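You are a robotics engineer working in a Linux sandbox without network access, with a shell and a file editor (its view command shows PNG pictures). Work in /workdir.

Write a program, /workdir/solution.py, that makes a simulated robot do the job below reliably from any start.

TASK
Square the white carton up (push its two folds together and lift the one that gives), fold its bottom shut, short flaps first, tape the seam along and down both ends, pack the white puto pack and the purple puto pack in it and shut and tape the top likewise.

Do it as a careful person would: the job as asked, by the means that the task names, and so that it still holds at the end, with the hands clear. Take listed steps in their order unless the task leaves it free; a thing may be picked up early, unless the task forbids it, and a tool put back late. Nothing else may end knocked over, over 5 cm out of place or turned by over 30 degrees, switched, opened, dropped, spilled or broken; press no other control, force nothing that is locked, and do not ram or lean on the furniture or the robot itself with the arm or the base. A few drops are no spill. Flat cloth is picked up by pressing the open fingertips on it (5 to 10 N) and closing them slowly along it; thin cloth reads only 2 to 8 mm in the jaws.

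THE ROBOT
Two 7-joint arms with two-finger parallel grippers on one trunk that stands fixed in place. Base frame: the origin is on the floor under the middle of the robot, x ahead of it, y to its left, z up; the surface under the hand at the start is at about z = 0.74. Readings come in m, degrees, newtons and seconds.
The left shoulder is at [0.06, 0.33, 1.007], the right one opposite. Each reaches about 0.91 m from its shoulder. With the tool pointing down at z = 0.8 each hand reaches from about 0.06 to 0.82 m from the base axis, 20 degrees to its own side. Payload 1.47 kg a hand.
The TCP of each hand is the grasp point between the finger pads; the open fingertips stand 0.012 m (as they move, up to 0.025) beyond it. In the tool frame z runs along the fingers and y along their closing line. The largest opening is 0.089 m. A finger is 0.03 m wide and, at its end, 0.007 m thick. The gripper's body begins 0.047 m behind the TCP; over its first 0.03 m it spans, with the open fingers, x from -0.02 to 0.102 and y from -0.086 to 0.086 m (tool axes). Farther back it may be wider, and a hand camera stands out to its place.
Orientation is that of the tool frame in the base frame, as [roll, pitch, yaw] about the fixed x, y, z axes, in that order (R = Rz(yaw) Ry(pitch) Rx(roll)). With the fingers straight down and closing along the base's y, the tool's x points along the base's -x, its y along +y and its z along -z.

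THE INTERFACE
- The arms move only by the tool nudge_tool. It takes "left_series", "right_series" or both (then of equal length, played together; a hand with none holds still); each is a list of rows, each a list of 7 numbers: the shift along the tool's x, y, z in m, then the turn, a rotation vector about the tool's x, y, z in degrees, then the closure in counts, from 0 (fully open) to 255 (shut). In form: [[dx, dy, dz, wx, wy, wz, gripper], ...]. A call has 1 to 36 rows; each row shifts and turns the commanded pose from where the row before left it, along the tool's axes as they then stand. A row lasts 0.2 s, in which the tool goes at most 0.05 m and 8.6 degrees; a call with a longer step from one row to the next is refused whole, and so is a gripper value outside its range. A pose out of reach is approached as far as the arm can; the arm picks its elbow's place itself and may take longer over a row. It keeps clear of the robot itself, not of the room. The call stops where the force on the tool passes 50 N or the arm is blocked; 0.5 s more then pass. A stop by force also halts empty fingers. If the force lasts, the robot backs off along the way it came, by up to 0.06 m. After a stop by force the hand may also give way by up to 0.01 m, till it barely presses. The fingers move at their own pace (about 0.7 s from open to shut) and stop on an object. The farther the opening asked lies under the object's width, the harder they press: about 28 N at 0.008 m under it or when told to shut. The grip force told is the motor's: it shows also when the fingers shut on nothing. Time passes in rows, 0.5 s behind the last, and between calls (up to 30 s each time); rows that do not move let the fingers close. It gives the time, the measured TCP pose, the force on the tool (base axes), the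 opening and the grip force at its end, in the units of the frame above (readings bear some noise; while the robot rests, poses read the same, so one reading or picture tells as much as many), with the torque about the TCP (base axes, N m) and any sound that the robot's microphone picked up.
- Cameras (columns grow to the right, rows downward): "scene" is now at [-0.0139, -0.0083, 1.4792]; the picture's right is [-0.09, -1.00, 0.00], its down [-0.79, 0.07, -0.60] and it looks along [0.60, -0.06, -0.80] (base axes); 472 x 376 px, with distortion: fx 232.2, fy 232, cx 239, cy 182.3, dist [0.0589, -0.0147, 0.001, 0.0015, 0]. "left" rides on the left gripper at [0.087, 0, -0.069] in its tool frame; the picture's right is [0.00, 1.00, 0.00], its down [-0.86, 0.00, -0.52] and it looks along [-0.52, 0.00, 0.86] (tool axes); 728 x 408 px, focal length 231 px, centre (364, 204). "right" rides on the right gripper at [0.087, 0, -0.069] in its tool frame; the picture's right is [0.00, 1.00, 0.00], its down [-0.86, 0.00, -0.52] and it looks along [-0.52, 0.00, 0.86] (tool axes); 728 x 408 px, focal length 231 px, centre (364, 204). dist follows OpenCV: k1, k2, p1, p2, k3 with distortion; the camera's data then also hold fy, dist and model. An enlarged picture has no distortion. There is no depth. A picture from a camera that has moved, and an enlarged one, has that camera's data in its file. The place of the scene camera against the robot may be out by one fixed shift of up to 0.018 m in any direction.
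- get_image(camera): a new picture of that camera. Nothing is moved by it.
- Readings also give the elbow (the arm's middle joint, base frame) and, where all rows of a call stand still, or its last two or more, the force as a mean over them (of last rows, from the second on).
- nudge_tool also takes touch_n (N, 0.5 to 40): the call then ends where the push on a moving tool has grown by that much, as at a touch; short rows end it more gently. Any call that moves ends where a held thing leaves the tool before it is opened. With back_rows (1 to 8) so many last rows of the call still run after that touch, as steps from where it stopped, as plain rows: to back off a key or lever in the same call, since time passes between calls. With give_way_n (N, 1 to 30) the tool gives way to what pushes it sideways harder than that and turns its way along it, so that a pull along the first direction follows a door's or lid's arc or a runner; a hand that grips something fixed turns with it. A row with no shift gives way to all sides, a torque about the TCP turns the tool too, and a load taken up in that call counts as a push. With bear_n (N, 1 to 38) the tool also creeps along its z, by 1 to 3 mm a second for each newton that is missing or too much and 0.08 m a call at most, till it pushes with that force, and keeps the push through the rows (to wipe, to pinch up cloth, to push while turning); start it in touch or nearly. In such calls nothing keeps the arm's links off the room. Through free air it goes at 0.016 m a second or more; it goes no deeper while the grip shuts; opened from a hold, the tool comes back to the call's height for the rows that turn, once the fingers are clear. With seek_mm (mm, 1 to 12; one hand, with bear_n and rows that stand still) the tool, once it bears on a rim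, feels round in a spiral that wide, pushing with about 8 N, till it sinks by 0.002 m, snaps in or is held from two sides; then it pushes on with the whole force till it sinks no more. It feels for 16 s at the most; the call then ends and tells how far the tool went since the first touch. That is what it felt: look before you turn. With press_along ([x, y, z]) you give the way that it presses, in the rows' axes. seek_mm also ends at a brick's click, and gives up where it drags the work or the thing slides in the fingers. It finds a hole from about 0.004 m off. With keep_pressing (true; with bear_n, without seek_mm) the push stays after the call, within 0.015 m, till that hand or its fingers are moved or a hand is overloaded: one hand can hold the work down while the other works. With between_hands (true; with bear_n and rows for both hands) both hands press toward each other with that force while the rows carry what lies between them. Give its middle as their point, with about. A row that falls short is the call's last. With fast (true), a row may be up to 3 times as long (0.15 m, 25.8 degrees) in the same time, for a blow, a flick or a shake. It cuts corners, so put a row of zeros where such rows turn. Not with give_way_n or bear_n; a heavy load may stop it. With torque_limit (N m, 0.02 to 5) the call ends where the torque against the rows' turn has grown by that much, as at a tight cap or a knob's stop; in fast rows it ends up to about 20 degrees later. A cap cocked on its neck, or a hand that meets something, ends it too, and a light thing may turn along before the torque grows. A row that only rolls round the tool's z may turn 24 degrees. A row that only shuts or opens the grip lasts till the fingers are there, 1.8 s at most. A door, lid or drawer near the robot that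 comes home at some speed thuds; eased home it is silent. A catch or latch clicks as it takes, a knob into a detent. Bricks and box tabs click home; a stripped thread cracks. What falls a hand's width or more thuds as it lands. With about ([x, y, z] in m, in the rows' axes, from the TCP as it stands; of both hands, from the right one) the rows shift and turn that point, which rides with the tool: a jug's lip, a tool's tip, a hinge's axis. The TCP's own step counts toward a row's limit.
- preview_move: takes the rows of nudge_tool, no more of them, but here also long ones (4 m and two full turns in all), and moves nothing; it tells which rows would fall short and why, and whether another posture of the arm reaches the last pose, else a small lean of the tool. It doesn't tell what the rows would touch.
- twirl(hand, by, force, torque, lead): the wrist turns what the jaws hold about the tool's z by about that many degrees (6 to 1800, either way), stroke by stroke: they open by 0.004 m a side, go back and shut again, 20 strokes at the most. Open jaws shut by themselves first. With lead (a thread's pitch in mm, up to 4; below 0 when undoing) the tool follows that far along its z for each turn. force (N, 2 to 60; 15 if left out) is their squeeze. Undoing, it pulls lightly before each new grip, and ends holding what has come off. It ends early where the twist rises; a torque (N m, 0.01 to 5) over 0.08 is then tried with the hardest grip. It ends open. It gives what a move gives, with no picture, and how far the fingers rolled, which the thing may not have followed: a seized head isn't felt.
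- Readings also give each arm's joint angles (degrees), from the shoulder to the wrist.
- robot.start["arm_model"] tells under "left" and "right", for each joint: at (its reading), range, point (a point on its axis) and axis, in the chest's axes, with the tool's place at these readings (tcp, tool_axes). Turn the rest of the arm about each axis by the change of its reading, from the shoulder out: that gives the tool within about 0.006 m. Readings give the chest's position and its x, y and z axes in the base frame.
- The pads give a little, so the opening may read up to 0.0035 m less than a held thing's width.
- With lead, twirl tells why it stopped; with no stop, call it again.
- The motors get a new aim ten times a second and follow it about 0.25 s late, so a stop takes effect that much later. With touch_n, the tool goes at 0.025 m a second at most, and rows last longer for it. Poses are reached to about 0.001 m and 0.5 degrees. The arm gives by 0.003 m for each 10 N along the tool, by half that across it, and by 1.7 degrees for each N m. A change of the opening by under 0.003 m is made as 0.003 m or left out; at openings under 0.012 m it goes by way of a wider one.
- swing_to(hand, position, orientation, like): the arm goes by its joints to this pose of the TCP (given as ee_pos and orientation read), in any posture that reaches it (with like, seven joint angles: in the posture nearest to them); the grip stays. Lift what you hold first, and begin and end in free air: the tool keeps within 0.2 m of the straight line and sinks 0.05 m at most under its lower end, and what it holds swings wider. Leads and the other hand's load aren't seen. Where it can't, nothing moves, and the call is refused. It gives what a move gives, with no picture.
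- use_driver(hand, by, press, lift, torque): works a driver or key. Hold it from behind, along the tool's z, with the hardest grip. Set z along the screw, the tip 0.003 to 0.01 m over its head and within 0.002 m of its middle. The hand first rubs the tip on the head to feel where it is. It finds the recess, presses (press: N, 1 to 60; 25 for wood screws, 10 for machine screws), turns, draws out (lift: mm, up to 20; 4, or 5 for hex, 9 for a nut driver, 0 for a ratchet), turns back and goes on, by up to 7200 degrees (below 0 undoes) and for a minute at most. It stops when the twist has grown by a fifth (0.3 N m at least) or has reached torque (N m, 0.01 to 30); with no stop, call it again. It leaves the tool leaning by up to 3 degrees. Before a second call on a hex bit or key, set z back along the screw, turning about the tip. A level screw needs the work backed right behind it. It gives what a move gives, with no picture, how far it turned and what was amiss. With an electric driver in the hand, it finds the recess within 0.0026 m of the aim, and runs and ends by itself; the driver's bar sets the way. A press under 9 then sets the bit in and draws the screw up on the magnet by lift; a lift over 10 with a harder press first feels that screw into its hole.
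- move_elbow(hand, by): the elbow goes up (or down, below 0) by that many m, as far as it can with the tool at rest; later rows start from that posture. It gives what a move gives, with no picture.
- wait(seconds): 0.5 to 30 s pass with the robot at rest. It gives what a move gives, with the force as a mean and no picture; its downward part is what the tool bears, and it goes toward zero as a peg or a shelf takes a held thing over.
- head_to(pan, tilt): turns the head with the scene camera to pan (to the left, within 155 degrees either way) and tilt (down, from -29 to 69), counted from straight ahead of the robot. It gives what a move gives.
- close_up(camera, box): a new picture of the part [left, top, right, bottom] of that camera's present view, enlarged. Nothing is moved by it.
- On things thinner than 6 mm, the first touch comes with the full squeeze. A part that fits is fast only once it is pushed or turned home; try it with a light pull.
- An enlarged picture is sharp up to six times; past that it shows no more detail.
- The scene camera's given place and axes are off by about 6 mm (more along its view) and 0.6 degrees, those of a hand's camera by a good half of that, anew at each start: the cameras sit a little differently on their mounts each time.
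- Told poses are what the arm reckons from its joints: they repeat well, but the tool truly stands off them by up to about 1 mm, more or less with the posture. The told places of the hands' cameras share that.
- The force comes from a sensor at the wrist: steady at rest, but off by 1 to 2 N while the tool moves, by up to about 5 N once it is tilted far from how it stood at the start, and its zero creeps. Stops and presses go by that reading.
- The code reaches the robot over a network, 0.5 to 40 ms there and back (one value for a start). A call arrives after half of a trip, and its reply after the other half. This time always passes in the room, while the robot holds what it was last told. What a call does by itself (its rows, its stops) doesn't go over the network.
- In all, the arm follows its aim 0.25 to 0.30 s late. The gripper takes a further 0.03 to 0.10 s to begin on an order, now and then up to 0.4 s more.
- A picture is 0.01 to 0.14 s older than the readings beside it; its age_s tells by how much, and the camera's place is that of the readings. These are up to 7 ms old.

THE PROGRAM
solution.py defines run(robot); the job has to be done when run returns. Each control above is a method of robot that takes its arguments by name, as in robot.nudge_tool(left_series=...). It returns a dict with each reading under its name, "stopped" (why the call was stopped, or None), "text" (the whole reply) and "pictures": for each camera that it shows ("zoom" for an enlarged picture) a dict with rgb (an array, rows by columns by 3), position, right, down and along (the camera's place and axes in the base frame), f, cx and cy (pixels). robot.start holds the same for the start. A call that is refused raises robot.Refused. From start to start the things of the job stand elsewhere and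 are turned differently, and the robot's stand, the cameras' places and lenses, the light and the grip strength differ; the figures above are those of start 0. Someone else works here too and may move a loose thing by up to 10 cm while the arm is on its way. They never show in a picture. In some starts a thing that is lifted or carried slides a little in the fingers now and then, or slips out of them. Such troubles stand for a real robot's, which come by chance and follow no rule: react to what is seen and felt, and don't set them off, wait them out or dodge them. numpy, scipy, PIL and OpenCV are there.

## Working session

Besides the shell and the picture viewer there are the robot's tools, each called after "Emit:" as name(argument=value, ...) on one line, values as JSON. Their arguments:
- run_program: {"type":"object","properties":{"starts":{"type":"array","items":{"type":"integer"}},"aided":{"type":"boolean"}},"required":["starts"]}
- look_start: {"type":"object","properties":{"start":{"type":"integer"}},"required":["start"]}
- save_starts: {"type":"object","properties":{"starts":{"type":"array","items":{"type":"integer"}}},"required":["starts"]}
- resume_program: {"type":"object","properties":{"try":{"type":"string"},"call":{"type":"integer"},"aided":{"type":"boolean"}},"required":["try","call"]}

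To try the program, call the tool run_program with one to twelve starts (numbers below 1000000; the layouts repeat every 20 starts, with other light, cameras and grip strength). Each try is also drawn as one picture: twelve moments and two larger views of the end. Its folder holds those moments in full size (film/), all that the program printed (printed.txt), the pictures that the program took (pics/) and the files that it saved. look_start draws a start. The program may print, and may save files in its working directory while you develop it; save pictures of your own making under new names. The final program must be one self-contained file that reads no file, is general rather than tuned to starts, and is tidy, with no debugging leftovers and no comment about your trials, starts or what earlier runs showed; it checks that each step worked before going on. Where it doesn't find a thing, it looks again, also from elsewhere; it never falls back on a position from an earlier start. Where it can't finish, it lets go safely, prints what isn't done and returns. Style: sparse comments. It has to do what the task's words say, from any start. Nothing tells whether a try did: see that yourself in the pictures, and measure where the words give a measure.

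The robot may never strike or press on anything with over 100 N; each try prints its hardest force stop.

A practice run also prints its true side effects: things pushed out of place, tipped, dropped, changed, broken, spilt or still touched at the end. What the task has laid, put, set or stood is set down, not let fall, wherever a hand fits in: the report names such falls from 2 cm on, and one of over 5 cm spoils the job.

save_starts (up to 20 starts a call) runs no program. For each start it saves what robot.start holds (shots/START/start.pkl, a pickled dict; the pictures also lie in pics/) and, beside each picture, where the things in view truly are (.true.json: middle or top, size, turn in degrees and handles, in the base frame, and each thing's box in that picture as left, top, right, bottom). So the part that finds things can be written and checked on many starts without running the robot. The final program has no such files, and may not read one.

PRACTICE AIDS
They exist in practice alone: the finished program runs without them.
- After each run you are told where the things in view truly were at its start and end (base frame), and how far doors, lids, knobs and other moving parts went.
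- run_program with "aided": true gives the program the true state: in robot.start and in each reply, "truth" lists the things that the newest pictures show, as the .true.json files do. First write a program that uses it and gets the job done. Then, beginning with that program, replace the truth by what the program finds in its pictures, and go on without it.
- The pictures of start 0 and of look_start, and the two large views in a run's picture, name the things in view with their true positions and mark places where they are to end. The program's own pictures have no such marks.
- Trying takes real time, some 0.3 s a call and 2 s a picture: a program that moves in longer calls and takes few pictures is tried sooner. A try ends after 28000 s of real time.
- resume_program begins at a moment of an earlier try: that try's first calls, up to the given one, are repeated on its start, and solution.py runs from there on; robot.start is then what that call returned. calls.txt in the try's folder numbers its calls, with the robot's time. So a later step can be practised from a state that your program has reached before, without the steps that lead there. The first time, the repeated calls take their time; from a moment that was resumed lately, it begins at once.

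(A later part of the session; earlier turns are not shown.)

Emit:
run_program(starts=[64,65,66,67,68,69,70,71,72,73,74,75])

```text
start 64: the program ran to its end; ended at 973 s after 642 calls; force stops 11, the hardest at 61 N; side effects: none; picture: runs/073_start64/film.png
truly, at the start (base frame, m): white carton middle [0.501, -0.062, 0.741], turned -114.0 degrees; white puto pack middle [0.546, 0.198, 0.762], turned 14.0 degrees; white carton inside top [0.461, -0.044, 0.818], turned -114.0 degrees; purple puto pack middle [0.474, 0.312, 0.762], turned 10.0 degrees; white carton back wall middle [0.442, -0.2, 0.75], turned to 178.0 degrees (shut 90.0, open 0.0); white carton back bottom flap middle [0.361, -0.164, 0.75], turned to 0.0 degrees (shut 90.0, open 0.0); white carton front bottom flap middle [0.421, -0.027, 0.741], turned to 0.0 degrees (shut 90.0, open 0.0); white carton left wall middle [0.515, -0.03, 0.748], turned to 2.0 degrees (shut 90.0, open 0.0); white carton left bottom flap middle [0.438, 0.004, 0.748], turned to 0.0 degrees (shut 90.0, open 0.0); white carton back top flap middle [0.522, -0.235, 0.75], turned to 0.0 degrees (shut 90.0, open 0.0); white carton front top flap middle [0.582, -0.097, 0.741], turned to 0.0 degrees (shut 90.0, open 0.0); white carton left top flap middle [0.593, -0.064, 0.748], turned to 0.0 degrees (shut 90.0, open 0.0); red tape gun middle [0.54, -0.434, 0.769], turned 27.0 degrees
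truly, at the end (base frame, m): white carton middle [0.532, -0.085, 0.791], turned -92.0 degrees; white puto pack middle [0.499, -0.091, 0.769], turned -92.0 degrees; white carton inside top [0.456, -0.082, 0.747], turned -92.0 degrees; purple puto pack middle [0.425, -0.084, 0.769], turned -93.0 degrees; white carton left top flap middle [0.459, 0.028, 0.876], turned to 1.5 degrees (shut 90.0, open 0.0); white carton right top flap middle [0.453, -0.193, 0.876], turned to 1.4 degrees (shut 90.0, open 0.0); white carton front top flap middle [0.536, -0.085, 0.879], turned to -5.7 degrees (shut 90.0, open 0.0); white carton back top flap middle [0.382, -0.08, 0.879], turned to 3.7 degrees (shut 90.0, open 0.0); white carton left wall middle [0.458, 0.029, 0.792], turned to 90.2 degrees (shut 90.0, open 0.0); white carton right wall middle [0.452, -0.194, 0.792], turned to 90.2 degrees (shut 90.0, open 0.0); white carton back wall middle [0.379, -0.08, 0.792], turned to 89.8 degrees (shut 90.0, open 0.0); white carton left bottom flap middle [0.457, -0.009, 0.745], turned to 89.7 degrees (shut 90.0, open 0.0); white carton front bottom flap middle [0.494, -0.083, 0.741], turned to 89.9 degrees (shut 90.0, open 0.0); white carton back bottom flap middle [0.417, -0.081, 0.742], turned to 89.9 degrees (shut 90.0, open 0.0); red tape gun middle [0.525, -0.462, 0.769], turned 6.0 degrees
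truly, parts that move: white carton back wall turns from 90 (shut) to 0 (open) degrees: 178 at the start, 45 to 178 on the way, 89.8 at the end; white carton back bottom flap turns from 90 (shut) to 0 (open) degrees: 0 at the start, -0.5 to 90.3 on the way, 89.9 at the end; white carton front bottom flap turns from 90 (shut) to 0 (open) degrees: 0 at the start, 0 to 90.3 on the way, 89.9 at the end; white carton left wall turns from 90 (shut) to 0 (open) degrees: 2 at the start, 2 to 135 on the way, 90.2 at the end; white carton left bottom flap turns from 90 (shut) to 0 (open) degrees: 0 at the start, 0 to 116.6 on the way, 89.7 at the end; white carton back top flap turns from 90 (shut) to 0 (open) degrees: 0 at the start, -0.3 to 17.9 on the way, 3.7 at the end; white carton front top flap turns from 90 (shut) to 0 (open) degrees: 0 at the start, -18 to 1.2 on the way, -5.7 at the end; white carton left top flap turns from 90 (shut) to 0 (open) degrees: 0 at the start, 0 to 2.4 on the way, 1.5 at the end

start 65: the program ran to its end; ended at 860 s after 484 calls; force stops 0; side effects: none; picture: runs/073_start65/film.png
truly, at the start (base frame, m): white carton middle [0.361, -0.173, 0.741], turned -100.0 degrees; white puto pack middle [0.523, 0.027, 0.762], turned -173.0 degrees; white carton inside top [0.317, -0.165, 0.818], turned -100.0 degrees; purple puto pack middle [0.358, 0.167, 0.762], turned -153.0 degrees; white carton back top flap middle [0.423, -0.335, 0.75], turned to 0.0 degrees (shut 90.0, open 0.0); white carton front top flap middle [0.448, -0.188, 0.741], turned to 0.0 degrees (shut 90.0, open 0.0); white carton left top flap middle [0.451, -0.153, 0.748], turned to 0.0 degrees (shut 90.0, open 0.0); white carton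 back wall middle [0.336, -0.32, 0.75], turned to 178.0 degrees (shut 90.0, open 0.0); white carton left wall middle [0.367, -0.138, 0.748], turned to 2.0 degrees (shut 90.0, open 0.0); carton leaflet middle [0.747, -0.157, 0.873], turned -89.0 degrees; white carton back bottom flap middle [0.249, -0.306, 0.75], turned to 0.0 degrees (shut 90.0, open 0.0); white carton front bottom flap middle [0.275, -0.158, 0.741], turned to 0.0 degrees (shut 90.0, open 0.0); white carton left bottom flap middle [0.284, -0.124, 0.748], turned to 0.0 degrees (shut 90.0, open 0.0); red tape gun middle [0.472, -0.606, 0.769], turned 22.0 degrees; steamer cloth middle [0.772, 0.265, 0.767], its own corners [[0.694, 0.318, 0.743], [0.661, 0.214, 0.742], [0.806, 0.194, 0.74], [0.8, 0.403, 0.787]], 25% lying open
truly, at the end (base frame, m): white carton middle [0.49, -0.159, 0.791], turned -90.0 degrees; red tape gun middle [0.473, -0.614, 0.769], turned 21.0 degrees; white carton left top flap middle [0.413, -0.085, 0.838], turned to 89.9 degrees (shut 90.0, open 0.0); white carton left wall middle [0.413, -0.047, 0.791], turned to 90.0 degrees (shut 90.0, open 0.0); white carton back top flap middle [0.375, -0.159, 0.841], turned to 90.1 degrees (shut 90.0, open 0.0); white carton front top flap middle [0.452, -0.159, 0.841], turned to 90.2 degrees (shut 90.0, open 0.0); white carton back wall middle [0.337, -0.159, 0.791], turned to 90.0 degrees (shut 90.0, open 0.0); white carton right top flap middle [0.413, -0.232, 0.838], turned to 89.9 degrees (shut 90.0, open 0.0); white carton right wall middle [0.413, -0.27, 0.791], turned to 90.0 degrees (shut 90.0, open 0.0)
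truly, parts that move: white carton back top flap turns from 90 (shut) to 0 (open) degrees: 0 at the start, -2.3 to 90.3 on the way, 90.1 at the end; white carton front top flap turns from 90 (shut) to 0 (open) degrees: 0 at the start, -1.8 to 90.3 on the way, 90.2 at the end; white carton left top flap turns from 90 (shut) to 0 (open) degrees: 0 at the start, 0 to 114.1 on the way, 89.9 at the end; white carton back wall turns from 90 (shut) to 0 (open) degrees: 178 at the start, 45.2 to 178 on the way, 90 at the end; white carton left wall turns from 90 (shut) to 0 (open) degrees: 2 at the start, 2 to 134.8 on the way, 90 at the end; white carton back bottom flap turns from 90 (shut) to 0 (open) degrees: 0 at the start, 0 to 90.3 on the way, 90 at the end; white carton front bottom flap turns from 90 (shut) to 0 (open) degrees: 0 at the start, 0 to 90.3 on the way, 90 at the end; white carton left bottom flap turns from 90 (shut) to 0 (open) degrees: 0 at the start, 0 to 119.2 on the way, 89.7 at the end

start 66: the program ran to its end; ended at 828 s after 476 calls; force stops 0; side effects: none; picture: runs/073_start66/film.png
truly, at the start (base frame, m): white carton middle [0.516, -0.015, 0.741], turned -90.0 degrees; white puto pack middle [0.546, 0.17, 0.762], turned -2.0 degrees; white carton inside top [0.471, -0.015, 0.818], turned -90.0 degrees; purple puto pack middle [0.616, 0.321, 0.762], turned -161.0 degrees; white carton back bottom flap middle [0.428, -0.165, 0.75], turned to 0.0 degrees (shut 90.0, open 0.0); white carton back wall middle [0.516, -0.165, 0.75], turned to 178.0 degrees (shut 90.0, open 0.0); white carton front bottom flap middle [0.428, -0.015, 0.741], turned to 0.0 degrees (shut 90.0, open 0.0); white carton left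 bottom flap middle [0.431, 0.02, 0.748], turned to 0.0 degrees (shut 90.0, open 0.0); white carton back top flap middle [0.604, -0.165, 0.75], turned to 0.0 degrees (shut 90.0, open 0.0); white carton left wall middle [0.516, 0.02, 0.748], turned to 2.0 degrees (shut 90.0, open 0.0); white carton front top flap middle [0.604, -0.015, 0.741], turned to 0.0 degrees (shut 90.0, open 0.0); white carton left top flap middle [0.601, 0.02, 0.748], turned to 0.0 degrees (shut 90.0, open 0.0); red tape gun middle [0.54, -0.416, 0.769], turned 10.0 degrees
truly, at the end (base frame, m): white carton middle [0.574, -0.16, 0.791], turned -90.0 degrees; white carton right top flap middle [0.498, -0.234, 0.838], turned to 90.0 degrees (shut 90.0, open 0.0); red tape gun middle [0.541, -0.418, 0.769], turned 9.0 degrees; white carton right wall middle [0.498, -0.272, 0.791], turned to 89.8 degrees (shut 90.0, open 0.0); white carton left top flap middle [0.497, -0.087, 0.838], turned to 90.0 degrees (shut 90.0, open 0.0); white carton left wall middle [0.497, -0.048, 0.791], turned to 89.8 degrees (shut 90.0, open 0.0); white carton front top flap middle [0.536, -0.16, 0.841], turned to 90.3 degrees (shut 90.0, open 0.0); white carton back top flap middle [0.459, -0.16, 0.841], turned to 90.1 degrees (shut 90.0, open 0.0); white carton back wall middle [0.421, -0.16, 0.791], turned to 90.2 degrees (shut 90.0, open 0.0)
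truly, parts that move: white carton back bottom flap turns from 90 (shut) to 0 (open) degrees: 0 at the start, -1.4 to 90.3 on the way, 90 at the end; white carton back wall turns from 90 (shut) to 0 (open) degrees: 178 at the start, 45.1 to 178 on the way, 90.2 at the end; white carton front bottom flap turns from 90 (shut) to 0 (open) degrees: 0 at the start, 0 to 90.3 on the way, 90 at the end; white carton left bottom flap turns from 90 (shut) to 0 (open) degrees: 0 at the start, 0 to 112.9 on the way, 89.7 at the end; white carton back top flap turns from 90 (shut) to 0 (open) degrees: 0 at the start, -0.3 to 90.3 on the way, 90.1 at the end; white carton left wall turns from 90 (shut) to 0 (open) degrees: 2 at the start, 2 to 134.9 on the way, 89.8 at the end; white carton front top flap turns from 90 (shut) to 0 (open) degrees: 0 at the start, -1.5 to 90.3 on the way, 90.3 at the end; white carton left top flap turns from 90 (shut) to 0 (open) degrees: 0 at the start, 0 to 113.4 on the way, 90 at the end

start 67: the program ran to its end; ended at 889 s after 505 calls; force stops 0; side effects: none; picture: runs/073_start67/film.png
truly, at the start (base frame, m): white carton middle [0.537, -0.046, 0.741], turned -103.0 degrees; white puto pack middle [0.481, 0.16, 0.762], turned 176.0 degrees; white carton inside top [0.494, -0.036, 0.818], turned -103.0 degrees; purple puto pack middle [0.483, 0.319, 0.762], turned -67.0 degrees; white carton back bottom flap middle [0.417, -0.172, 0.75], turned to 0.0 degrees (shut 90.0, open 0.0); white carton back wall middle [0.503, -0.192, 0.75], turned to 178.0 degrees (shut 90.0, open 0.0); white carton front bottom flap middle [0.452, -0.026, 0.741], turned to 0.0 degrees (shut 90.0, open 0.0); white carton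 left bottom flap middle [0.463, 0.008, 0.748], turned to 0.0 degrees (shut 90.0, open 0.0); white carton left wall middle [0.545, -0.012, 0.748], turned to 2.0 degrees (shut 90.0, open 0.0); white carton back top flap middle [0.588, -0.212, 0.75], turned to 0.0 degrees (shut 90.0, open 0.0); white carton front top flap middle [0.623, -0.066, 0.741], turned to 0.0 degrees (shut 90.0, open 0.0); white carton left top flap middle [0.627, -0.031, 0.748], turned to 0.0 degrees (shut 90.0, open 0.0); red tape gun middle [0.578, -0.459, 0.769], turned 16.0 degrees
truly, at the end (base frame, m): white carton middle [0.575, -0.161, 0.791], turned -90.0 degrees; red tape gun middle [0.581, -0.464, 0.769], turned 15.0 degrees; white carton left top flap middle [0.498, -0.088, 0.838], turned to 90.0 degrees (shut 90.0, open 0.0); white carton right top flap middle [0.498, -0.235, 0.838], turned to 90.0 degrees (shut 90.0, open 0.0); white carton left wall middle [0.498, -0.05, 0.791], turned to 89.9 degrees (shut 90.0, open 0.0); white carton right wall middle [0.498, -0.273, 0.791], turned to 89.9 degrees (shut 90.0, open 0.0); white carton back top flap middle [0.46, -0.161, 0.841], turned to 90.1 degrees (shut 90.0, open 0.0); white carton front top flap middle [0.537, -0.161, 0.841], turned to 90.3 degrees (shut 90.0, open 0.0); white carton back wall middle [0.422, -0.161, 0.791], turned to 90.1 degrees (shut 90.0, open 0.0); carton leaflet middle [0.835, 0.035, 0.873], turned -92.0 degrees
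truly, parts that move: white carton back bottom flap turns from 90 (shut) to 0 (open) degrees: 0 at the start, -1.5 to 90.3 on the way, 90 at the end; white carton back wall turns from 90 (shut) to 0 (open) degrees: 178 at the start, 45 to 178 on the way, 90.1 at the end; white carton front bottom flap turns from 90 (shut) to 0 (open) degrees: 0 at the start, -1.5 to 90.3 on the way, 90 at the end; white carton left bottom flap turns from 90 (shut) to 0 (open) degrees: 0 at the start, 0 to 120 on the way, 89.7 at the end; white carton left wall turns from 90 (shut) to 0 (open) degrees: 2 at the start, 2 to 135 on the way, 89.9 at the end; white carton back top flap turns from 90 (shut) to 0 (open) degrees: 0 at the start, -3.4 to 90.3 on the way, 90.1 at the end; white carton front top flap turns from 90 (shut) to 0 (open) degrees: 0 at the start, -1.7 to 90.3 on the way, 90.3 at the end; white carton left top flap turns from 90 (shut) to 0 (open) degrees: 0 at the start, 0 to 114.5 on the way, 90 at the end

start 68: the program ran to its end; ended at 1034 s after 602 calls; force stops 0; side effects: none; picture: runs/073_start68/film.png
truly, at the start (base frame, m): white carton middle [0.47, -0.127, 0.741], turned -65.0 degrees; white puto pack middle [0.543, 0.059, 0.762], turned -7.0 degrees; white carton inside top [0.429, -0.146, 0.818], turned -65.0 degrees; purple puto pack middle [0.456, 0.2, 0.762], turned 15.0 degrees; white carton back top flap middle [0.613, -0.226, 0.75], turned to 0.0 degrees (shut 90.0, open 0.0); white carton back wall middle [0.533, -0.263, 0.75], turned to 178.0 degrees (shut 90.0, open 0.0); white carton back bottom flap middle [0.453, -0.3, 0.75], turned to 0.0 degrees (shut 90.0, open 0.0); white carton front top flap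 middle [0.549, -0.09, 0.741], turned to 0.0 degrees (shut 90.0, open 0.0); white carton left top flap middle [0.532, -0.06, 0.748], turned to 0.0 degrees (shut 90.0, open 0.0); white carton left wall middle [0.455, -0.096, 0.748], turned to 2.0 degrees (shut 90.0, open 0.0); white carton front bottom flap middle [0.39, -0.165, 0.741], turned to 0.0 degrees (shut 90.0, open 0.0); red tape gun middle [0.481, -0.487, 0.769], turned -3.0 degrees; white carton left bottom flap middle [0.378, -0.131, 0.748], turned to 0.0 degrees (shut 90.0, open 0.0); carton leaflet middle [0.912, -0.065, 0.873], turned -83.0 degrees
truly, at the end (base frame, m): white carton middle [0.566, -0.16, 0.791], turned -90.0 degrees; red tape gun middle [0.482, -0.483, 0.769], turned -3.0 degrees; white carton left top flap middle [0.49, -0.086, 0.838], turned to 90.0 degrees (shut 90.0, open 0.0); white carton left wall middle [0.49, -0.048, 0.791], turned to 89.8 degrees (shut 90.0, open 0.0); white carton right top flap middle [0.489, -0.233, 0.838], turned to 90.0 degrees (shut 90.0, open 0.0); white carton right wall middle [0.489, -0.271, 0.791], turned to 89.8 degrees (shut 90.0, open 0.0); white carton back top flap middle [0.451, -0.16, 0.841], turned to 90.1 degrees (shut 90.0, open 0.0); white carton front top flap middle [0.528, -0.16, 0.841], turned to 90.3 degrees (shut 90.0, open 0.0); white carton back wall middle [0.413, -0.16, 0.791], turned to 90.2 degrees (shut 90.0, open 0.0)
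truly, parts that move: white carton back top flap turns from 90 (shut) to 0 (open) degrees: 0 at the start, -3.1 to 90.3 on the way, 90.1 at the end; white carton back wall turns from 90 (shut) to 0 (open) degrees: 178 at the start, 45.1 to 178 on the way, 90.2 at the end; white carton back bottom flap turns from 90 (shut) to 0 (open) degrees: 0 at the start, 0 to 90.3 on the way, 90 at the end; white carton front top flap turns from 90 (shut) to 0 (open) degrees: 0 at the start, -1.6 to 90.3 on the way, 90.3 at the end; white carton left top flap turns from 90 (shut) to 0 (open) degrees: 0 at the start, 0 to 114.5 on the way, 90 at the end; white carton left wall turns from 90 (shut) to 0 (open) degrees: 2 at the start, 2 to 134.9 on the way, 89.8 at the end; white carton front bottom flap turns from 90 (shut) to 0 (open) degrees: 0 at the start, 0 to 90.3 on the way, 90 at the end; white carton left bottom flap turns from 90 (shut) to 0 (open) degrees: 0 at the start, 0 to 116.9 on the way, 89.7 at the end

start 69: the program ran to its end; ended at 877 s after 493 calls; force stops 0; side effects: none; picture: runs/073_start69/film.png
truly, at the start (base frame, m): white carton middle [0.582, -0.168, 0.741], turned -84.0 degrees; white puto pack middle [0.572, 0.013, 0.762], turned -11.0 degrees; white carton inside top [0.537, -0.173, 0.818], turned -84.0 degrees; purple puto pack middle [0.514, 0.165, 0.762], turned 20.0 degrees; white carton back bottom flap middle [0.511, -0.327, 0.75], turned to 0.0 degrees (shut 90.0, open 0.0); white carton front bottom flap middle [0.494, -0.178, 0.741], turned to 0.0 degrees (shut 90.0, open 0.0); white carton left bottom flap middle [0.494, -0.143, 0.748], turned to 0.0 degrees (shut 90.0, open 0.0); white carton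 back wall middle [0.598, -0.317, 0.75], turned to 178.0 degrees (shut 90.0, open 0.0); white carton left wall middle [0.578, -0.133, 0.748], turned to 2.0 degrees (shut 90.0, open 0.0); white carton back top flap middle [0.686, -0.307, 0.75], turned to 0.0 degrees (shut 90.0, open 0.0)
truly, at the end (base frame, m): white carton middle [0.579, -0.16, 0.791], turned -90.0 degrees; red tape gun middle [0.621, -0.568, 0.769], turned -5.0 degrees; white carton left top flap middle [0.503, -0.087, 0.838], turned to 90.0 degrees (shut 90.0, open 0.0); white carton left wall middle [0.503, -0.049, 0.791], turned to 89.9 degrees (shut 90.0, open 0.0); white carton back top flap middle [0.464, -0.161, 0.841], turned to 90.1 degrees (shut 90.0, open 0.0); white carton front top flap middle [0.541, -0.16, 0.841], turned to 90.3 degrees (shut 90.0, open 0.0); white carton back wall middle [0.426, -0.161, 0.791], turned to 90.1 degrees (shut 90.0, open 0.0); white carton right wall middle [0.503, -0.272, 0.791], turned to 89.9 degrees (shut 90.0, open 0.0); white carton right top flap middle [0.503, -0.234, 0.838], turned to 90.0 degrees (shut 90.0, open 0.0)
truly, parts that move: white carton back bottom flap turns from 90 (shut) to 0 (open) degrees: 0 at the start, -0.1 to 90.3 on the way, 90 at the end; white carton front bottom flap turns from 90 (shut) to 0 (open) degrees: 0 at the start, 0 to 90.3 on the way, 90 at the end; white carton left bottom flap turns from 90 (shut) to 0 (open) degrees: 0 at the start, 0 to 111.9 on the way, 89.7 at the end; white carton back wall turns from 90 (shut) to 0 (open) degrees: 178 at the start, 45 to 178 on the way, 90.1 at the end; white carton left wall turns from 90 (shut) to 0 (open) degrees: 2 at the start, 2 to 135 on the way, 89.9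 at the end; white carton back top flap turns from 90 (shut) to 0 (open) degrees: 0 at the start, -3 to 90.3 on the way, 90.1 at the end; white carton left top flap turns from 90 (shut) to 0 (open) degrees: 0 at the start, 0 to 115.2 on the way, 90 at the end; white carton front top flap turns from 90 (shut) to 0 (open) degrees: 0 at the start, -1.5 to 90.3 on the way, 90.3 at the end

start 70: the program ran to its end; ended at 277 s after 144 calls; force stops 0; side effects: none; picture: runs/073_start70/film.png
truly, at the start (base frame, m): white carton middle [0.562, -0.033, 0.741], turned -106.0 degrees; white puto pack middle [0.542, 0.16, 0.762], turned 176.0 degrees; white carton inside top [0.519, -0.02, 0.818], turned -106.0 degrees; purple puto pack middle [0.613, 0.264, 0.762], turned 13.0 degrees; white carton back bottom flap middle [0.436, -0.152, 0.75], turned to 0.0 degrees (shut 90.0, open 0.0); white carton back wall middle [0.52, -0.177, 0.75], turned to 178.0 degrees (shut 90.0, open 0.0); white carton back top flap middle [0.605, -0.201, 0.75], turned to 0.0 degrees (shut 90.0, open 0.0); white carton front bottom flap middle [0.478, -0.008, 0.741], turned to 0.0 degrees (shut 90.0, open 0.0); white carton left bottom flap middle [0.491, 0.024, 0.748], turned to 0.0 degrees (shut 90.0, open 0.0); white carton left wall middle [0.572, 0.001, 0.748], turned to 2.0 degrees (shut 90.0, open 0.0); white carton front top flap middle [0.647, -0.057, 0.741], turned to 0.0 degrees (shut 90.0, open 0.0); red tape gun middle [0.547, -0.409, 0.769], turned -3.0 degrees; white carton left top flap middle [0.653, -0.023, 0.748], turned to 0.0 degrees (shut 90.0, open 0.0)
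truly, at the end (base frame, m): white carton middle [0.562, -0.033, 0.741], turned -106.0 degrees; white puto pack middle [0.542, 0.16, 0.762], turned 176.0 degrees; white carton inside top [0.519, -0.02, 0.818], turned -106.0 degrees; purple puto pack middle [0.455, 0.481, 0.762], turned 0.0 degrees; red tape gun middle [0.549, -0.46, 0.769], turned 6.0 degrees; white carton left bottom flap middle [0.491, 0.024, 0.748], turned to 0.0 degrees (shut 90.0, open 0.0); white carton right top flap middle [0.592, -0.234, 0.744], turned to -0.0 degrees (shut 90.0, open 0.0); white carton left wall middle [0.572, 0.001, 0.748], turned to 2.0 degrees (shut 90.0, open 0.0); white carton right wall middle [0.511, -0.211, 0.744], turned to 2.0 degrees (shut 90.0, open 0.0); white carton back top flap middle [0.605, -0.201, 0.75], turned to 0.0 degrees (shut 90.0, open 0.0); white carton front bottom flap middle [0.478, -0.008, 0.741], turned to 0.0 degrees (shut 90.0, open 0.0); white carton back wall middle [0.52, -0.177, 0.75], turned to 178.0 degrees (shut 90.0, open 0.0); white carton left top flap middle [0.653, -0.023, 0.748], turned to 0.0 degrees (shut 90.0, open 0.0); white carton right bottom flap middle [0.429, -0.187, 0.744], turned to -0.0 degrees (shut 90.0, open 0.0); white carton back bottom flap middle [0.436, -0.152, 0.75], turned to 0.0 degrees (shut 90.0, open 0.0); white carton front top flap middle [0.647, -0.057, 0.741], turned to 0.0 degrees (shut 90.0, open 0.0)
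truly, parts that move: white carton back bottom flap turns from 90 (shut) to 0 (open) degrees: 0 at the start, 0 to 0 on the way, 0 at the end; white carton back wall turns from 90 (shut) to 0 (open) degrees: 178 at the start, 178 to 178 on the way, 178 at the end; white carton back top flap turns from 90 (shut) to 0 (open) degrees: 0 at the start, 0 to 0 on the way, 0 at the end; white carton front bottom flap turns from 90 (shut) to 0 (open) degrees: 0 at the start, 0 to 0 on the way, 0 at the end; white carton left bottom flap turns from 90 (shut) to 0 (open) degrees: 0 at the start, 0 to 0 on the way, 0 at the end; white carton left wall turns from 90 (shut) to 0 (open) degrees: 2 at the start, 2 to 2 on the way, 2 at the end; white carton front top flap turns from 90 (shut) to 0 (open) degrees: 0 at the start, 0 to 0 on the way, 0 at the end; white carton left top flap turns from 90 (shut) to 0 (open) degrees: 0 at the start, 0 to 0 on the way, 0 at the end

start 71: the program ran to its end; ended at 855 s after 481 calls; force stops 0; side effects: none; picture: runs/073_start71/film.png
truly, at the start (base frame, m): white carton middle [0.395, -0.126, 0.741], turned -111.0 degrees; white puto pack middle [0.432, 0.076, 0.762], turned 158.0 degrees; white carton inside top [0.353, -0.11, 0.818], turned -111.0 degrees; purple puto pack middle [0.459, 0.221, 0.762], turned 163.0 degrees; white carton front top flap middle [0.477, -0.158, 0.741], turned to 0.0 degrees (shut 90.0, open 0.0); white carton left top flap middle [0.486, -0.124, 0.748], turned to 0.0 degrees (shut 90.0, open 0.0); white carton left wall middle [0.407, -0.094, 0.748], turned to 2.0 degrees (shut 90.0, open 0.0); white carton back top flap middle [0.423, -0.298, 0.75], turned to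 0.0 degrees (shut 90.0, open 0.0); white carton back wall middle [0.341, -0.266, 0.75], turned to 178.0 degrees (shut 90.0, open 0.0); white carton left bottom flap middle [0.329, -0.063, 0.748], turned to 0.0 degrees (shut 90.0, open 0.0); white carton front bottom flap middle [0.313, -0.095, 0.741], turned to 0.0 degrees (shut 90.0, open 0.0); white carton back bottom flap middle [0.259, -0.234, 0.75], turned to 0.0 degrees (shut 90.0, open 0.0); carton leaflet middle [0.712, -0.129, 0.873], turned -74.0 degrees; steamer cloth middle [0.722, 0.315, 0.767], its own corners [[0.644, 0.368, 0.743], [0.611, 0.264, 0.742], [0.756, 0.244, 0.74], [0.75, 0.453, 0.787]], 25% lying open; red tape gun middle [0.492, -0.549, 0.769], turned 20.0 degrees
truly, at the end (base frame, m): white carton middle [0.488, -0.16, 0.791], turned -90.0 degrees; red tape gun middle [0.494, -0.552, 0.769], turned 20.0 degrees; white carton left top flap middle [0.412, -0.087, 0.838], turned to 89.9 degrees (shut 90.0, open 0.0); white carton left wall middle [0.412, -0.049, 0.791], turned to 89.8 degrees (shut 90.0, open 0.0); white carton back top flap middle [0.373, -0.16, 0.841], turned to 90.1 degrees (shut 90.0, open 0.0); white carton front top flap middle [0.45, -0.16, 0.841], turned to 90.2 degrees (shut 90.0, open 0.0); white carton right top flap middle [0.412, -0.234, 0.838], turned to 89.9 degrees (shut 90.0, open 0.0); white carton right wall middle [0.411, -0.272, 0.791], turned to 89.8 degrees (shut 90.0, open 0.0); white carton back wall middle [0.335, -0.16, 0.791], turned to 90.2 degrees (shut 90.0, open 0.0)
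truly, parts that move: white carton front top flap turns from 90 (shut) to 0 (open) degrees: 0 at the start, -1.6 to 90.3 on the way, 90.2 at the end; white carton left top flap turns from 90 (shut) to 0 (open) degrees: 0 at the start, 0 to 115.2 on the way, 89.9 at the end; white carton left wall turns from 90 (shut) to 0 (open) degrees: 2 at the start, 2 to 134.5 on the way, 89.8 at the end; white carton back top flap turns from 90 (shut) to 0 (open) degrees: 0 at the start, -2.7 to 90.3 on the way, 90.1 at the end; white carton back wall turns from 90 (shut) to 0 (open) degrees: 178 at the start, 45.5 to 178 on the way, 90.2 at the end; white carton left bottom flap turns from 90 (shut) to 0 (open) degrees: 0 at the start, 0 to 108.7 on the way, 89.7 at the end; white carton front bottom flap turns from 90 (shut) to 0 (open) degrees: 0 at the start, 0 to 90.3 on the way, 90 at the end; white carton back bottom flap turns from 90 (shut) to 0 (open) degrees: 0 at the start, 0 to 90.3 on the way, 90 at the end

start 72: the program ran to its end; ended at 857 s after 482 calls; force stops 0; side effects: none; picture: runs/073_start72/film.png
truly, at the start (base frame, m): white carton middle [0.404, -0.139, 0.741], turned -100.0 degrees; white puto pack middle [0.425, 0.05, 0.762], turned -3.0 degrees; white carton inside top [0.36, -0.131, 0.818], turned -100.0 degrees; purple puto pack middle [0.471, 0.225, 0.762], turned 129.0 degrees; white carton back wall middle [0.377, -0.286, 0.75], turned to 178.0 degrees (shut 90.0, open 0.0); white carton back top flap middle [0.464, -0.302, 0.75], turned to 0.0 degrees (shut 90.0, open 0.0); white carton back bottom flap middle [0.291, -0.271, 0.75], turned to 0.0 degrees (shut 90.0, open 0.0); white carton left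 wall middle [0.41, -0.104, 0.748], turned to 2.0 degrees (shut 90.0, open 0.0); white carton front top flap middle [0.49, -0.154, 0.741], turned to 0.0 degrees (shut 90.0, open 0.0); white carton front bottom flap middle [0.317, -0.123, 0.741], turned to 0.0 degrees (shut 90.0, open 0.0); white carton left top flap middle [0.493, -0.119, 0.748], turned to 0.0 degrees (shut 90.0, open 0.0); white carton left bottom flap middle [0.327, -0.089, 0.748], turned to 0.0 degrees (shut 90.0, open 0.0); carton leaflet middle [0.71, -0.187, 0.873], turned -92.0 degrees; red tape gun middle [0.504, -0.55, 0.769], turned 29.0 degrees; steamer cloth middle [0.772, 0.315, 0.767], its own corners [[0.694, 0.368, 0.743], [0.661, 0.264, 0.742], [0.806, 0.244, 0.74], [0.8, 0.453, 0.787]], 25% lying open
truly, at the end (base frame, m): white carton middle [0.49, -0.16, 0.791], turned -90.0 degrees; red tape gun middle [0.507, -0.554, 0.769], turned 28.0 degrees; white carton left top flap middle [0.413, -0.087, 0.838], turned to 89.9 degrees (shut 90.0, open 0.0); white carton left wall middle [0.413, -0.049, 0.791], turned to 89.9 degrees (shut 90.0, open 0.0); white carton back top flap middle [0.374, -0.16, 0.841], turned to 90.1 degrees (shut 90.0, open 0.0); white carton front top flap middle [0.452, -0.16, 0.841], turned to 90.2 degrees (shut 90.0, open 0.0); white carton right wall middle [0.413, -0.272, 0.791], turned to 89.9 degrees (shut 90.0, open 0.0); white carton right top flap middle [0.413, -0.234, 0.838], turned to 89.9 degrees (shut 90.0, open 0.0); white carton back wall middle [0.336, -0.16, 0.791], turned to 90.1 degrees (shut 90.0, open 0.0)
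truly, parts that move: white carton back wall turns from 90 (shut) to 0 (open) degrees: 178 at the start, 45 to 178 on the way, 90.1 at the end; white carton back top flap turns from 90 (shut) to 0 (open) degrees: 0 at the start, -2.6 to 90.3 on the way, 90.1 at the end; white carton back bottom flap turns from 90 (shut) to 0 (open) degrees: 0 at the start, 0 to 90.3 on the way, 90 at the end; white carton left wall turns from 90 (shut) to 0 (open) degrees: 2 at the start, 2 to 135 on the way, 89.9 at the end; white carton front top flap turns from 90 (shut) to 0 (open) degrees: 0 at the start, -1.7 to 90.3 on the way, 90.2 at the end; white carton front bottom flap turns from 90 (shut) to 0 (open) degrees: 0 at the start, 0 to 90.3 on the way, 90 at the end; white carton left top flap turns from 90 (shut) to 0 (open) degrees: 0 at the start, 0 to 114 on the way, 89.9 at the end; white carton left bottom flap turns from 90 (shut) to 0 (open) degrees: 0 at the start, 0 to 120.4 on the way, 89.7 at the end

start 73: the program ran to its end; ended at 838 s after 478 calls; force stops 0; side effects: none; picture: runs/073_start73/film.png
truly, at the start (base frame, m): white carton middle [0.435, -0.069, 0.741], turned -117.0 degrees; white puto pack middle [0.494, 0.134, 0.762], turned -14.0 degrees; white carton inside top [0.395, -0.049, 0.818], turned -117.0 degrees; purple puto pack middle [0.536, 0.291, 0.762], turned -27.0 degrees; white carton left wall middle [0.451, -0.038, 0.748], turned to 2.0 degrees (shut 90.0, open 0.0); white carton front top flap middle [0.514, -0.108, 0.741], turned to 0.0 degrees (shut 90.0, open 0.0); white carton left top flap middle [0.526, -0.075, 0.748], turned to 0.0 degrees (shut 90.0, open 0.0); white carton back wall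 middle [0.368, -0.203, 0.75], turned to 178.0 degrees (shut 90.0, open 0.0); steamer cloth middle [0.772, 0.415, 0.767], its own corners [[0.695, 0.468, 0.743], [0.661, 0.363, 0.742], [0.806, 0.343, 0.74], [0.8, 0.553, 0.787]], 25% lying open; white carton back top flap middle [0.447, -0.242, 0.75], turned to 0.0 degrees (shut 90.0, open 0.0); white carton left bottom flap middle [0.375, 0.0, 0.748], turned to 0.0 degrees (shut 90.0, open 0.0); white carton front bottom flap middle [0.356, -0.03, 0.741], turned to 0.0 degrees (shut 90.0, open 0.0); white carton back bottom flap middle [0.289, -0.164, 0.75], turned to 0.0 degrees (shut 90.0, open 0.0); red tape gun middle [0.497, -0.4, 0.769], turned 14.0 degrees; carton leaflet middle [0.823, -0.116, 0.873], turned -105.0 degrees
truly, at the end (base frame, m): white carton middle [0.488, -0.162, 0.791], turned -90.0 degrees; white carton right top flap middle [0.412, -0.236, 0.838], turned to 89.9 degrees (shut 90.0, open 0.0); red tape gun middle [0.498, -0.401, 0.769], turned 13.0 degrees; white carton right wall middle [0.412, -0.274, 0.791], turned to 89.8 degrees (shut 90.0, open 0.0); white carton left top flap middle [0.412, -0.089, 0.838], turned to 89.9 degrees (shut 90.0, open 0.0); white carton front top flap middle [0.45, -0.162, 0.841], turned to 90.2 degrees (shut 90.0, open 0.0); white carton left wall middle [0.411, -0.051, 0.791], turned to 89.8 degrees (shut 90.0, open 0.0); white carton back top flap middle [0.373, -0.163, 0.841], turned to 90.1 degrees (shut 90.0, open 0.0); white carton back wall middle [0.335, -0.163, 0.791], turned to 90.2 degrees (shut 90.0, open 0.0)
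truly, parts that move: white carton left wall turns from 90 (shut) to 0 (open) degrees: 2 at the start, 2 to 135 on the way, 89.8 at the end; white carton front top flap turns from 90 (shut) to 0 (open) degrees: 0 at the start, -1.7 to 90.3 on the way, 90.2 at the end; white carton left top flap turns from 90 (shut) to 0 (open) degrees: 0 at the start, 0 to 114.2 on the way, 89.9 at the end; white carton back wall turns from 90 (shut) to 0 (open) degrees: 178 at the start, 45 to 178 on the way, 90.2 at the end; white carton back top flap turns from 90 (shut) to 0 (open) degrees: 0 at the start, -2.5 to 90.3 on the way, 90.1 at the end; white carton left bottom flap turns from 90 (shut) to 0 (open) degrees: 0 at the start, 0 to 115.2 on the way, 89.7 at the end; white carton front bottom flap turns from 90 (shut) to 0 (open) degrees: 0 at the start, 0 to 90.3 on the way, 90 at the end; white carton back bottom flap turns from 90 (shut) to 0 (open) degrees: 0 at the start, 0 to 90.3 on the way, 90 at the end

start 74: the program ran to its end; ended at 856 s after 484 calls; force stops 0; side effects: none; picture: runs/073_start74/film.png
truly, at the start (base frame, m): white puto pack middle [0.502, -0.014, 0.762], turned -31.0 degrees; white carton inside top [0.319, -0.3, 0.818], turned -16.0 degrees; purple puto pack middle [0.389, 0.118, 0.762], turned -1.0 degrees; white carton back bottom flap middle [0.451, -0.383, 0.75], turned to 0.0 degrees (shut 90.0, open 0.0); red tape gun middle [0.384, -0.612, 0.769], turned 16.0 degrees; white carton back wall middle [0.476, -0.299, 0.75], turned to 178.0 degrees (shut 90.0, open 0.0); white carton front bottom flap middle [0.307, -0.341, 0.741], turned to 0.0 degrees (shut 90.0, open 0.0); white carton left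 bottom flap middle [0.275, -0.328, 0.748], turned to 0.0 degrees (shut 90.0, open 0.0); white carton back top flap middle [0.5, -0.214, 0.75], turned to 0.0 degrees (shut 90.0, open 0.0); white carton left wall middle [0.298, -0.247, 0.748], turned to 2.0 degrees (shut 90.0, open 0.0); white carton left top flap middle [0.322, -0.166, 0.748], turned to 0.0 degrees (shut 90.0, open 0.0); white carton front top flap middle [0.356, -0.173, 0.741], turned to 0.0 degrees (shut 90.0, open 0.0)
truly, at the end (base frame, m): white carton middle [0.487, -0.16, 0.791], turned -90.0 degrees; red tape gun middle [0.38, -0.61, 0.769], turned 9.0 degrees; white carton left top flap middle [0.411, -0.086, 0.838], turned to 90.0 degrees (shut 90.0, open 0.0); white carton left wall middle [0.411, -0.048, 0.791], turned to 89.9 degrees (shut 90.0, open 0.0); white carton back top flap middle [0.372, -0.16, 0.841], turned to 90.1 degrees (shut 90.0, open 0.0); white carton front top flap middle [0.449, -0.16, 0.841], turned to 90.3 degrees (shut 90.0, open 0.0); white carton back wall middle [0.334, -0.159, 0.791], turned to 90.1 degrees (shut 90.0, open 0.0); white carton right top flap middle [0.411, -0.233, 0.838], turned to 90.0 degrees (shut 90.0, open 0.0); white carton right wall middle [0.41, -0.271, 0.791], turned to 89.9 degrees (shut 90.0, open 0.0)
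truly, parts that move: white carton back bottom flap turns from 90 (shut) to 0 (open) degrees: 0 at the start, 0 to 90.3 on the way, 90 at the end; white carton back wall turns from 90 (shut) to 0 (open) degrees: 178 at the start, 45.1 to 178 on the way, 90.1 at the end; white carton front bottom flap turns from 90 (shut) to 0 (open) degrees: 0 at the start, 0 to 90.3 on the way, 90 at the end; white carton left bottom flap turns from 90 (shut) to 0 (open) degrees: 0 at the start, 0 to 111.2 on the way, 89.7 at the end; white carton back top flap turns from 90 (shut) to 0 (open) degrees: 0 at the start, -3.1 to 90.3 on the way, 90.1 at the end; white carton left wall turns from 90 (shut) to 0 (open) degrees: 2 at the start, 2 to 134.9 on the way, 89.9 at the end; white carton left top flap turns from 90 (shut) to 0 (open) degrees: 0 at the start, 0 to 113.8 on the way, 90 at the end; white carton front top flap turns from 90 (shut) to 0 (open) degrees: 0 at the start, -1.8 to 90.3 on the way, 90.3 at the end

start 75: the program ran to its end; ended at 852 s after 481 calls; force stops 0; side effects: none; picture: runs/073_start75/film.png
truly, at the start (base frame, m): white carton middle [0.595, -0.077, 0.741], turned -99.0 degrees; white puto pack middle [0.562, 0.101, 0.762], turned 3.0 degrees; white carton inside top [0.551, -0.07, 0.818], turned -99.0 degrees; purple puto pack middle [0.616, 0.253, 0.762], turned 173.0 degrees; white carton back bottom flap middle [0.485, -0.211, 0.75], turned to 0.0 degrees (shut 90.0, open 0.0); white carton back wall middle [0.571, -0.225, 0.75], turned to 178.0 degrees (shut 90.0, open 0.0); white carton front bottom flap middle [0.508, -0.063, 0.741], turned to 0.0 degrees (shut 90.0, open 0.0); white carton left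 bottom flap middle [0.517, -0.029, 0.748], turned to 0.0 degrees (shut 90.0, open 0.0); white carton left wall middle [0.6, -0.042, 0.748], turned to 2.0 degrees (shut 90.0, open 0.0); white carton back top flap middle [0.658, -0.238, 0.75], turned to 0.0 degrees (shut 90.0, open 0.0); white carton front top flap middle [0.682, -0.09, 0.741], turned to 0.0 degrees (shut 90.0, open 0.0); white carton left top flap middle [0.684, -0.055, 0.748], turned to 0.0 degrees (shut 90.0, open 0.0)
truly, at the end (base frame, m): white carton middle [0.58, -0.16, 0.791], turned -90.0 degrees; red tape gun middle [0.601, -0.517, 0.769], turned 24.0 degrees; white carton left top flap middle [0.504, -0.086, 0.838], turned to 90.0 degrees (shut 90.0, open 0.0); white carton left wall middle [0.504, -0.048, 0.791], turned to 89.9 degrees (shut 90.0, open 0.0); white carton back top flap middle [0.465, -0.16, 0.841], turned to 90.1 degrees (shut 90.0, open 0.0); white carton front top flap middle [0.542, -0.16, 0.841], turned to 90.3 degrees (shut 90.0, open 0.0); white carton right top flap middle [0.503, -0.234, 0.838], turned to 90.0 degrees (shut 90.0, open 0.0); white carton right wall middle [0.503, -0.272, 0.791], turned to 89.9 degrees (shut 90.0, open 0.0); white carton back wall middle [0.427, -0.16, 0.791], turned to 90.1 degrees (shut 90.0, open 0.0)
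truly, parts that move: white carton back bottom flap turns from 90 (shut) to 0 (open) degrees: 0 at the start, 0 to 90.3 on the way, 90 at the end; white carton back wall turns from 90 (shut) to 0 (open) degrees: 178 at the start, 45 to 178 on the way, 90.1 at the end; white carton front bottom flap turns from 90 (shut) to 0 (open) degrees: 0 at the start, 0 to 90.3 on the way, 90 at the end; white carton left bottom flap turns from 90 (shut) to 0 (open) degrees: 0 at the start, 0 to 114.8 on the way, 89.7 at the end; white carton left wall turns from 90 (shut) to 0 (open) degrees: 2 at the start, 2 to 135 on the way, 89.9 at the end; white carton back top flap turns from 90 (shut) to 0 (open) degrees: 0 at the start, -3.2 to 90.3 on the way, 90.1 at the end; white carton front top flap turns from 90 (shut) to 0 (open) degrees: 0 at the start, -1.6 to 90.3 on the way, 90.3 at the end; white carton left top flap turns from 90 (shut) to 0 (open) degrees: 0 at the start, 0 to 115 on the way, 90 at the end
```

```bash
cd /workdir; cat dev/ev.sh; dev/ev.sh 073 200
```

```text
#!/bin/bash
# ev.sh RUN[_startN] [width]: troubles, sounds and in-hand poses of each start
case $1 in *_*) P=/workdir/runs/$1;; *) P="/workdir/runs/$1_start*";; esac
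for d in $P; do echo "== ${d##*/}"; grep -E "^[A-Za-z][A-Za-z_ ]+: |^The carton|heard: [^r]|^solution.Trouble|^Trouble" $d/log.txt | sed 's/ q\[[^]]*\]//; s/\b0\./\./g; s/ [rl]\[[^]]*\]//; s/!! heard://; s/  */ /g; s/; the commanded pose.*//; s/stopped in row [0-9]* //; s/ e\[[^]]*\]//' | cut -c1-${2:-110} | tr '\n' ';' ; echo; done
== 073_start64
fold the near bottom flap: (right hand): the force on the tool passed its limit at 58 N (the readings are from after the stop);437 roll_down_and_cut:1319 F[1 6 .6] snap | stops so far: 1, the hardest at 58 N ;tape the bottom: (right hand): the held thing left the tool;pack the white pack: the white pack caught on its way in;pack the white pack: the white pack caught on its way in;pack the purple pack: (left hand): the held thing left the tool;fold the short top flaps: (left hand): the force on the tool passed its limit at 61 N (the readings are from after the stop);fold the short top flaps: (left hand): the force on the tool passed its limit at 56 N (the readings are from after the stop);fold the short top flaps: (left hand): the force on the tool passed its limit at 58 N (the readings are from after the stop);fold the short top flaps: (left hand): the force on the tool passed its limit at 59 N (the readings are from after the stop);fold the short top flaps: (left hand): the force on the tool passed its limit at 56 N (the readings are from after the stop);fold the short top flaps: (left hand): the force on the tool passed its limit at 61 N (the readings are from after the stop);fold the short top flaps: (left hand): the force on the tool passed its limit at 58 N (the readings are from after the stop);fold the short top flaps: (left hand): the force on the tool passed its limit at 61 N (the readings are from after the stop);fold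 the short top flaps: (left hand): the force on the tool passed its limit at 58 N (the readings are from after the stop);fold the short top flaps: (left hand): the force on the tool passed its limit at 60 N (the readings are from after the stop);Not done: fold the short top flaps (gave up after 10 tries), nor the steps after it.;
== 073_start65
422 roll_down_and_cut:1319 F[.6 6.6 .1] snap ;802 roll:1254 F[.3 5.3 .6] snap, rip ;803 roll_down_and_cut:1319 F[.4 5.3 -.6] snap ;The carton is squared, packed, shut and taped.;
== 073_start66
394 roll_down_and_cut:1319 F[.7 6.1 1.2] snap ;773 roll_down_and_cut:1319 F[.3 5.7 .3] snap, rip, snap ;The carton is squared, packed, shut and taped.;
== 073_start67
404 roll_down_and_cut:1319 F[.9 5.4 -.7] snap ;420 put_gun:1230 F[.1 .2 3.9] thud row 6 (right hand): the held thing left the tool ;tape the bottom: (right hand): the held thing left the tool;831 roll:1254 F[-.2 5.5 1.8] snap, rip ;832 roll_down_and_cut:1319 F[-.1 5.6 .6] snap ;The carton is squared, packed, shut and taped.;
== 073_start68
tape the bottom: the roller doesn't bear on the carton;backing off: the tape gun isn't seen in the hand;backing off: the tape gun isn't seen in the hand;560 roll_down_and_cut:1319 F[.6 5.4 -.2] snap ;tape the top: (right hand): the held thing left the tool;977 roll:1254 F[0 5.9 1.8] snap, rip ;978 roll_down_and_cut:1319 F[.4 6.1 -.1] snap ;The carton is squared, packed, shut and taped.;
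== 073_start69
434 roll_down_and_cut:1319 F[0 5.6 -.3] snap ;760 roll:1254 F[-.2 -4.8 -.3] snap, rip ;817 roll_down_and_cut:1319 F[.1 6 1.4] snap, rip, snap ;The carton is squared, packed, shut and taped.;
== 073_start70
set the white pack aside: the white pack isn't seen clearly;set the white pack aside: out of the left arm's reach;set the white pack aside: out of the left arm's reach;set the white pack aside: out of the left arm's reach;set the white pack aside: out of the left arm's reach;set the white pack aside: out of the left arm's reach;set the white pack aside: out of the left arm's reach;set the white pack aside: out of the left arm's reach;set the white pack aside: out of the left arm's reach;set the white pack aside: out of the left arm's reach;Not done: set the white pack aside (gave up after 10 tries), nor the steps after it.;
== 073_start71
416 roll_down_and_cut:1319 F[1.1 5.9 .6] snap ;797 roll_down_and_cut:1319 F[.5 5.3 -.4] snap, rip, snap ;The carton is squared, packed, shut and taped.;
== 073_start72
413 roll_down_and_cut:1319 F[.2 6.1 -.8] snap ;798 roll_down_and_cut:1319 F[-.1 6.3 -.3] snap, rip, snap, rip, snap ;The carton is squared, packed, shut and taped.;
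== 073_start73
404 roll_down_and_cut:1319 F[.2 5.9 .4] snap ;781 roll_down_and_cut:1319 F[-.2 6.6 .8] snap ;The carton is squared, packed, shut and taped.;
== 073_start74
417 roll_down_and_cut:1319 F[.6 6.1 .3] snap ;794 roll:1254 F[-.5 6 1.4] snap, rip ;795 roll_down_and_cut:1319 F[-.6 6.3 -.3] snap ;The carton is squared, packed, shut and taped.;
== 073_start75
410 roll_down_and_cut:1319 F[-.4 6.2 .6] snap ;793 roll_down_and_cut:1319 F[.8 5.2 .9] snap, rip, snap, rip, snap ;The carton is squared, packed, shut and taped.;
```

```bash
cd /workdir && grep -n "V[0-9]\|^[a-z]" runs/073_start70/log.txt | cut -c1-170 | head -70
```

```text
4:   V3 search flat [ 0.537 -0.117] -16.6
5:   V4 thing white pack right [0.541 0.158] -4 s=0.19
7:   V5 thing white pack right [0.242 0.368] -88 s=0.18
9:   V6 thing white pack right [0.539 0.158] -4 s=0.15
11:   V7 thing purple pack right [0.612 0.263] 14 s=0.56
12:   V8 thing tape gun right [ 0.548 -0.412] -3 s=0.53
13:   V8 table_end -0.6401344031876006
15:   V11 carton flat [ 0.54  -0.106] -15.7
16:   V11 reversed False
18:   V12 thing tape gun right [ 0.546 -0.413] -3 s=0.53
28:   V13 thing tape gun right [ 0.549 -0.463] 6 s=0.55
30:   V14 thing purple pack right [0.609 0.263] 14 s=0.31
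32:   V15 thing purple pack right [0.609 0.264] 14 s=0.31
41:   V16 thing None
44:   V17 thing white pack right [0.542 0.159] -4 s=0.17
46:   V18 thing white pack right [0.541 0.159] -4 s=0.19
48:   V19 thing white pack right [0.454 0.478] -0 s=0.19
50:   V20 thing white pack right [0.54  0.158] -4 s=0.14
52:   V21 thing None
55:   V22 thing white pack right [0.454 0.479] -0 s=0.20
57:   V23 thing white pack right [0.541 0.159] -4 s=0.18
59:   V24 thing white pack right [0.454 0.479] -0 s=0.18
61:   V25 thing white pack right [0.539 0.157] -3 s=0.14
63:   V26 thing None
66:   V27 thing white pack right [0.454 0.479] -0 s=0.21
68:   V28 thing white pack right [0.541 0.159] -4 s=0.17
70:   V29 thing white pack right [0.454 0.479] -0 s=0.18
72:   V30 thing white pack right [0.538 0.157] -3 s=0.15
74:   V31 thing None
77:   V32 thing white pack right [0.454 0.479] -0 s=0.22
79:   V33 thing white pack right [0.541 0.159] -4 s=0.18
81:   V34 thing white pack right [0.454 0.478] -0 s=0.21
83:   V35 thing white pack right [0.539 0.158] -4 s=0.14
85:   V36 thing white pack right [0.354 0.479] 1 s=0.11
87:   V37 thing None
90:   V38 thing white pack right [0.455 0.479] -0 s=0.20
92:   V39 thing white pack right [0.54  0.159] -4 s=0.19
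94:   V40 thing white pack right [0.454 0.479] -0 s=0.19
96:   V41 thing white pack right [0.538 0.158] -4 s=0.13
98:   V42 thing white pack right [0.354 0.479] 1 s=0.11
100:   V43 thing white pack right [0.254 0.41 ] -93 s=0.11
101:set the white pack aside: the white pack isn't seen clearly
105:   V46 carton flat [ 0.54  -0.106] -15.7
107:   V47 thing white pack right [0.137 0.367] 90 s=0.18
108:set the white pack aside: out of the left arm's reach
112:   V50 carton flat [ 0.54  -0.106] -15.7
113:set the white pack aside: out of the left arm's reach
115:   V53 carton flat [ 0.54  -0.106] -15.7
116:set the white pack aside: out of the left arm's reach
118:   V56 carton flat [ 0.54  -0.106] -15.7
119:set the white pack aside: out of the left arm's reach
121:   V59 carton flat [ 0.54  -0.106] -15.7
122:set the white pack aside: out of the left arm's reach
124:   V62 carton flat [ 0.54  -0.106] -15.7
125:set the white pack aside: out of the left arm's reach
127:   V65 carton flat [ 0.54  -0.106] -15.7
128:set the white pack aside: out of the left arm's reach
130:   V68 carton flat [ 0.54  -0.106] -15.7
131:set the white pack aside: out of the left arm's reach
133:   V71 carton flat [ 0.54  -0.106] -15.8
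134:set the white pack aside: out of the left arm's reach
```

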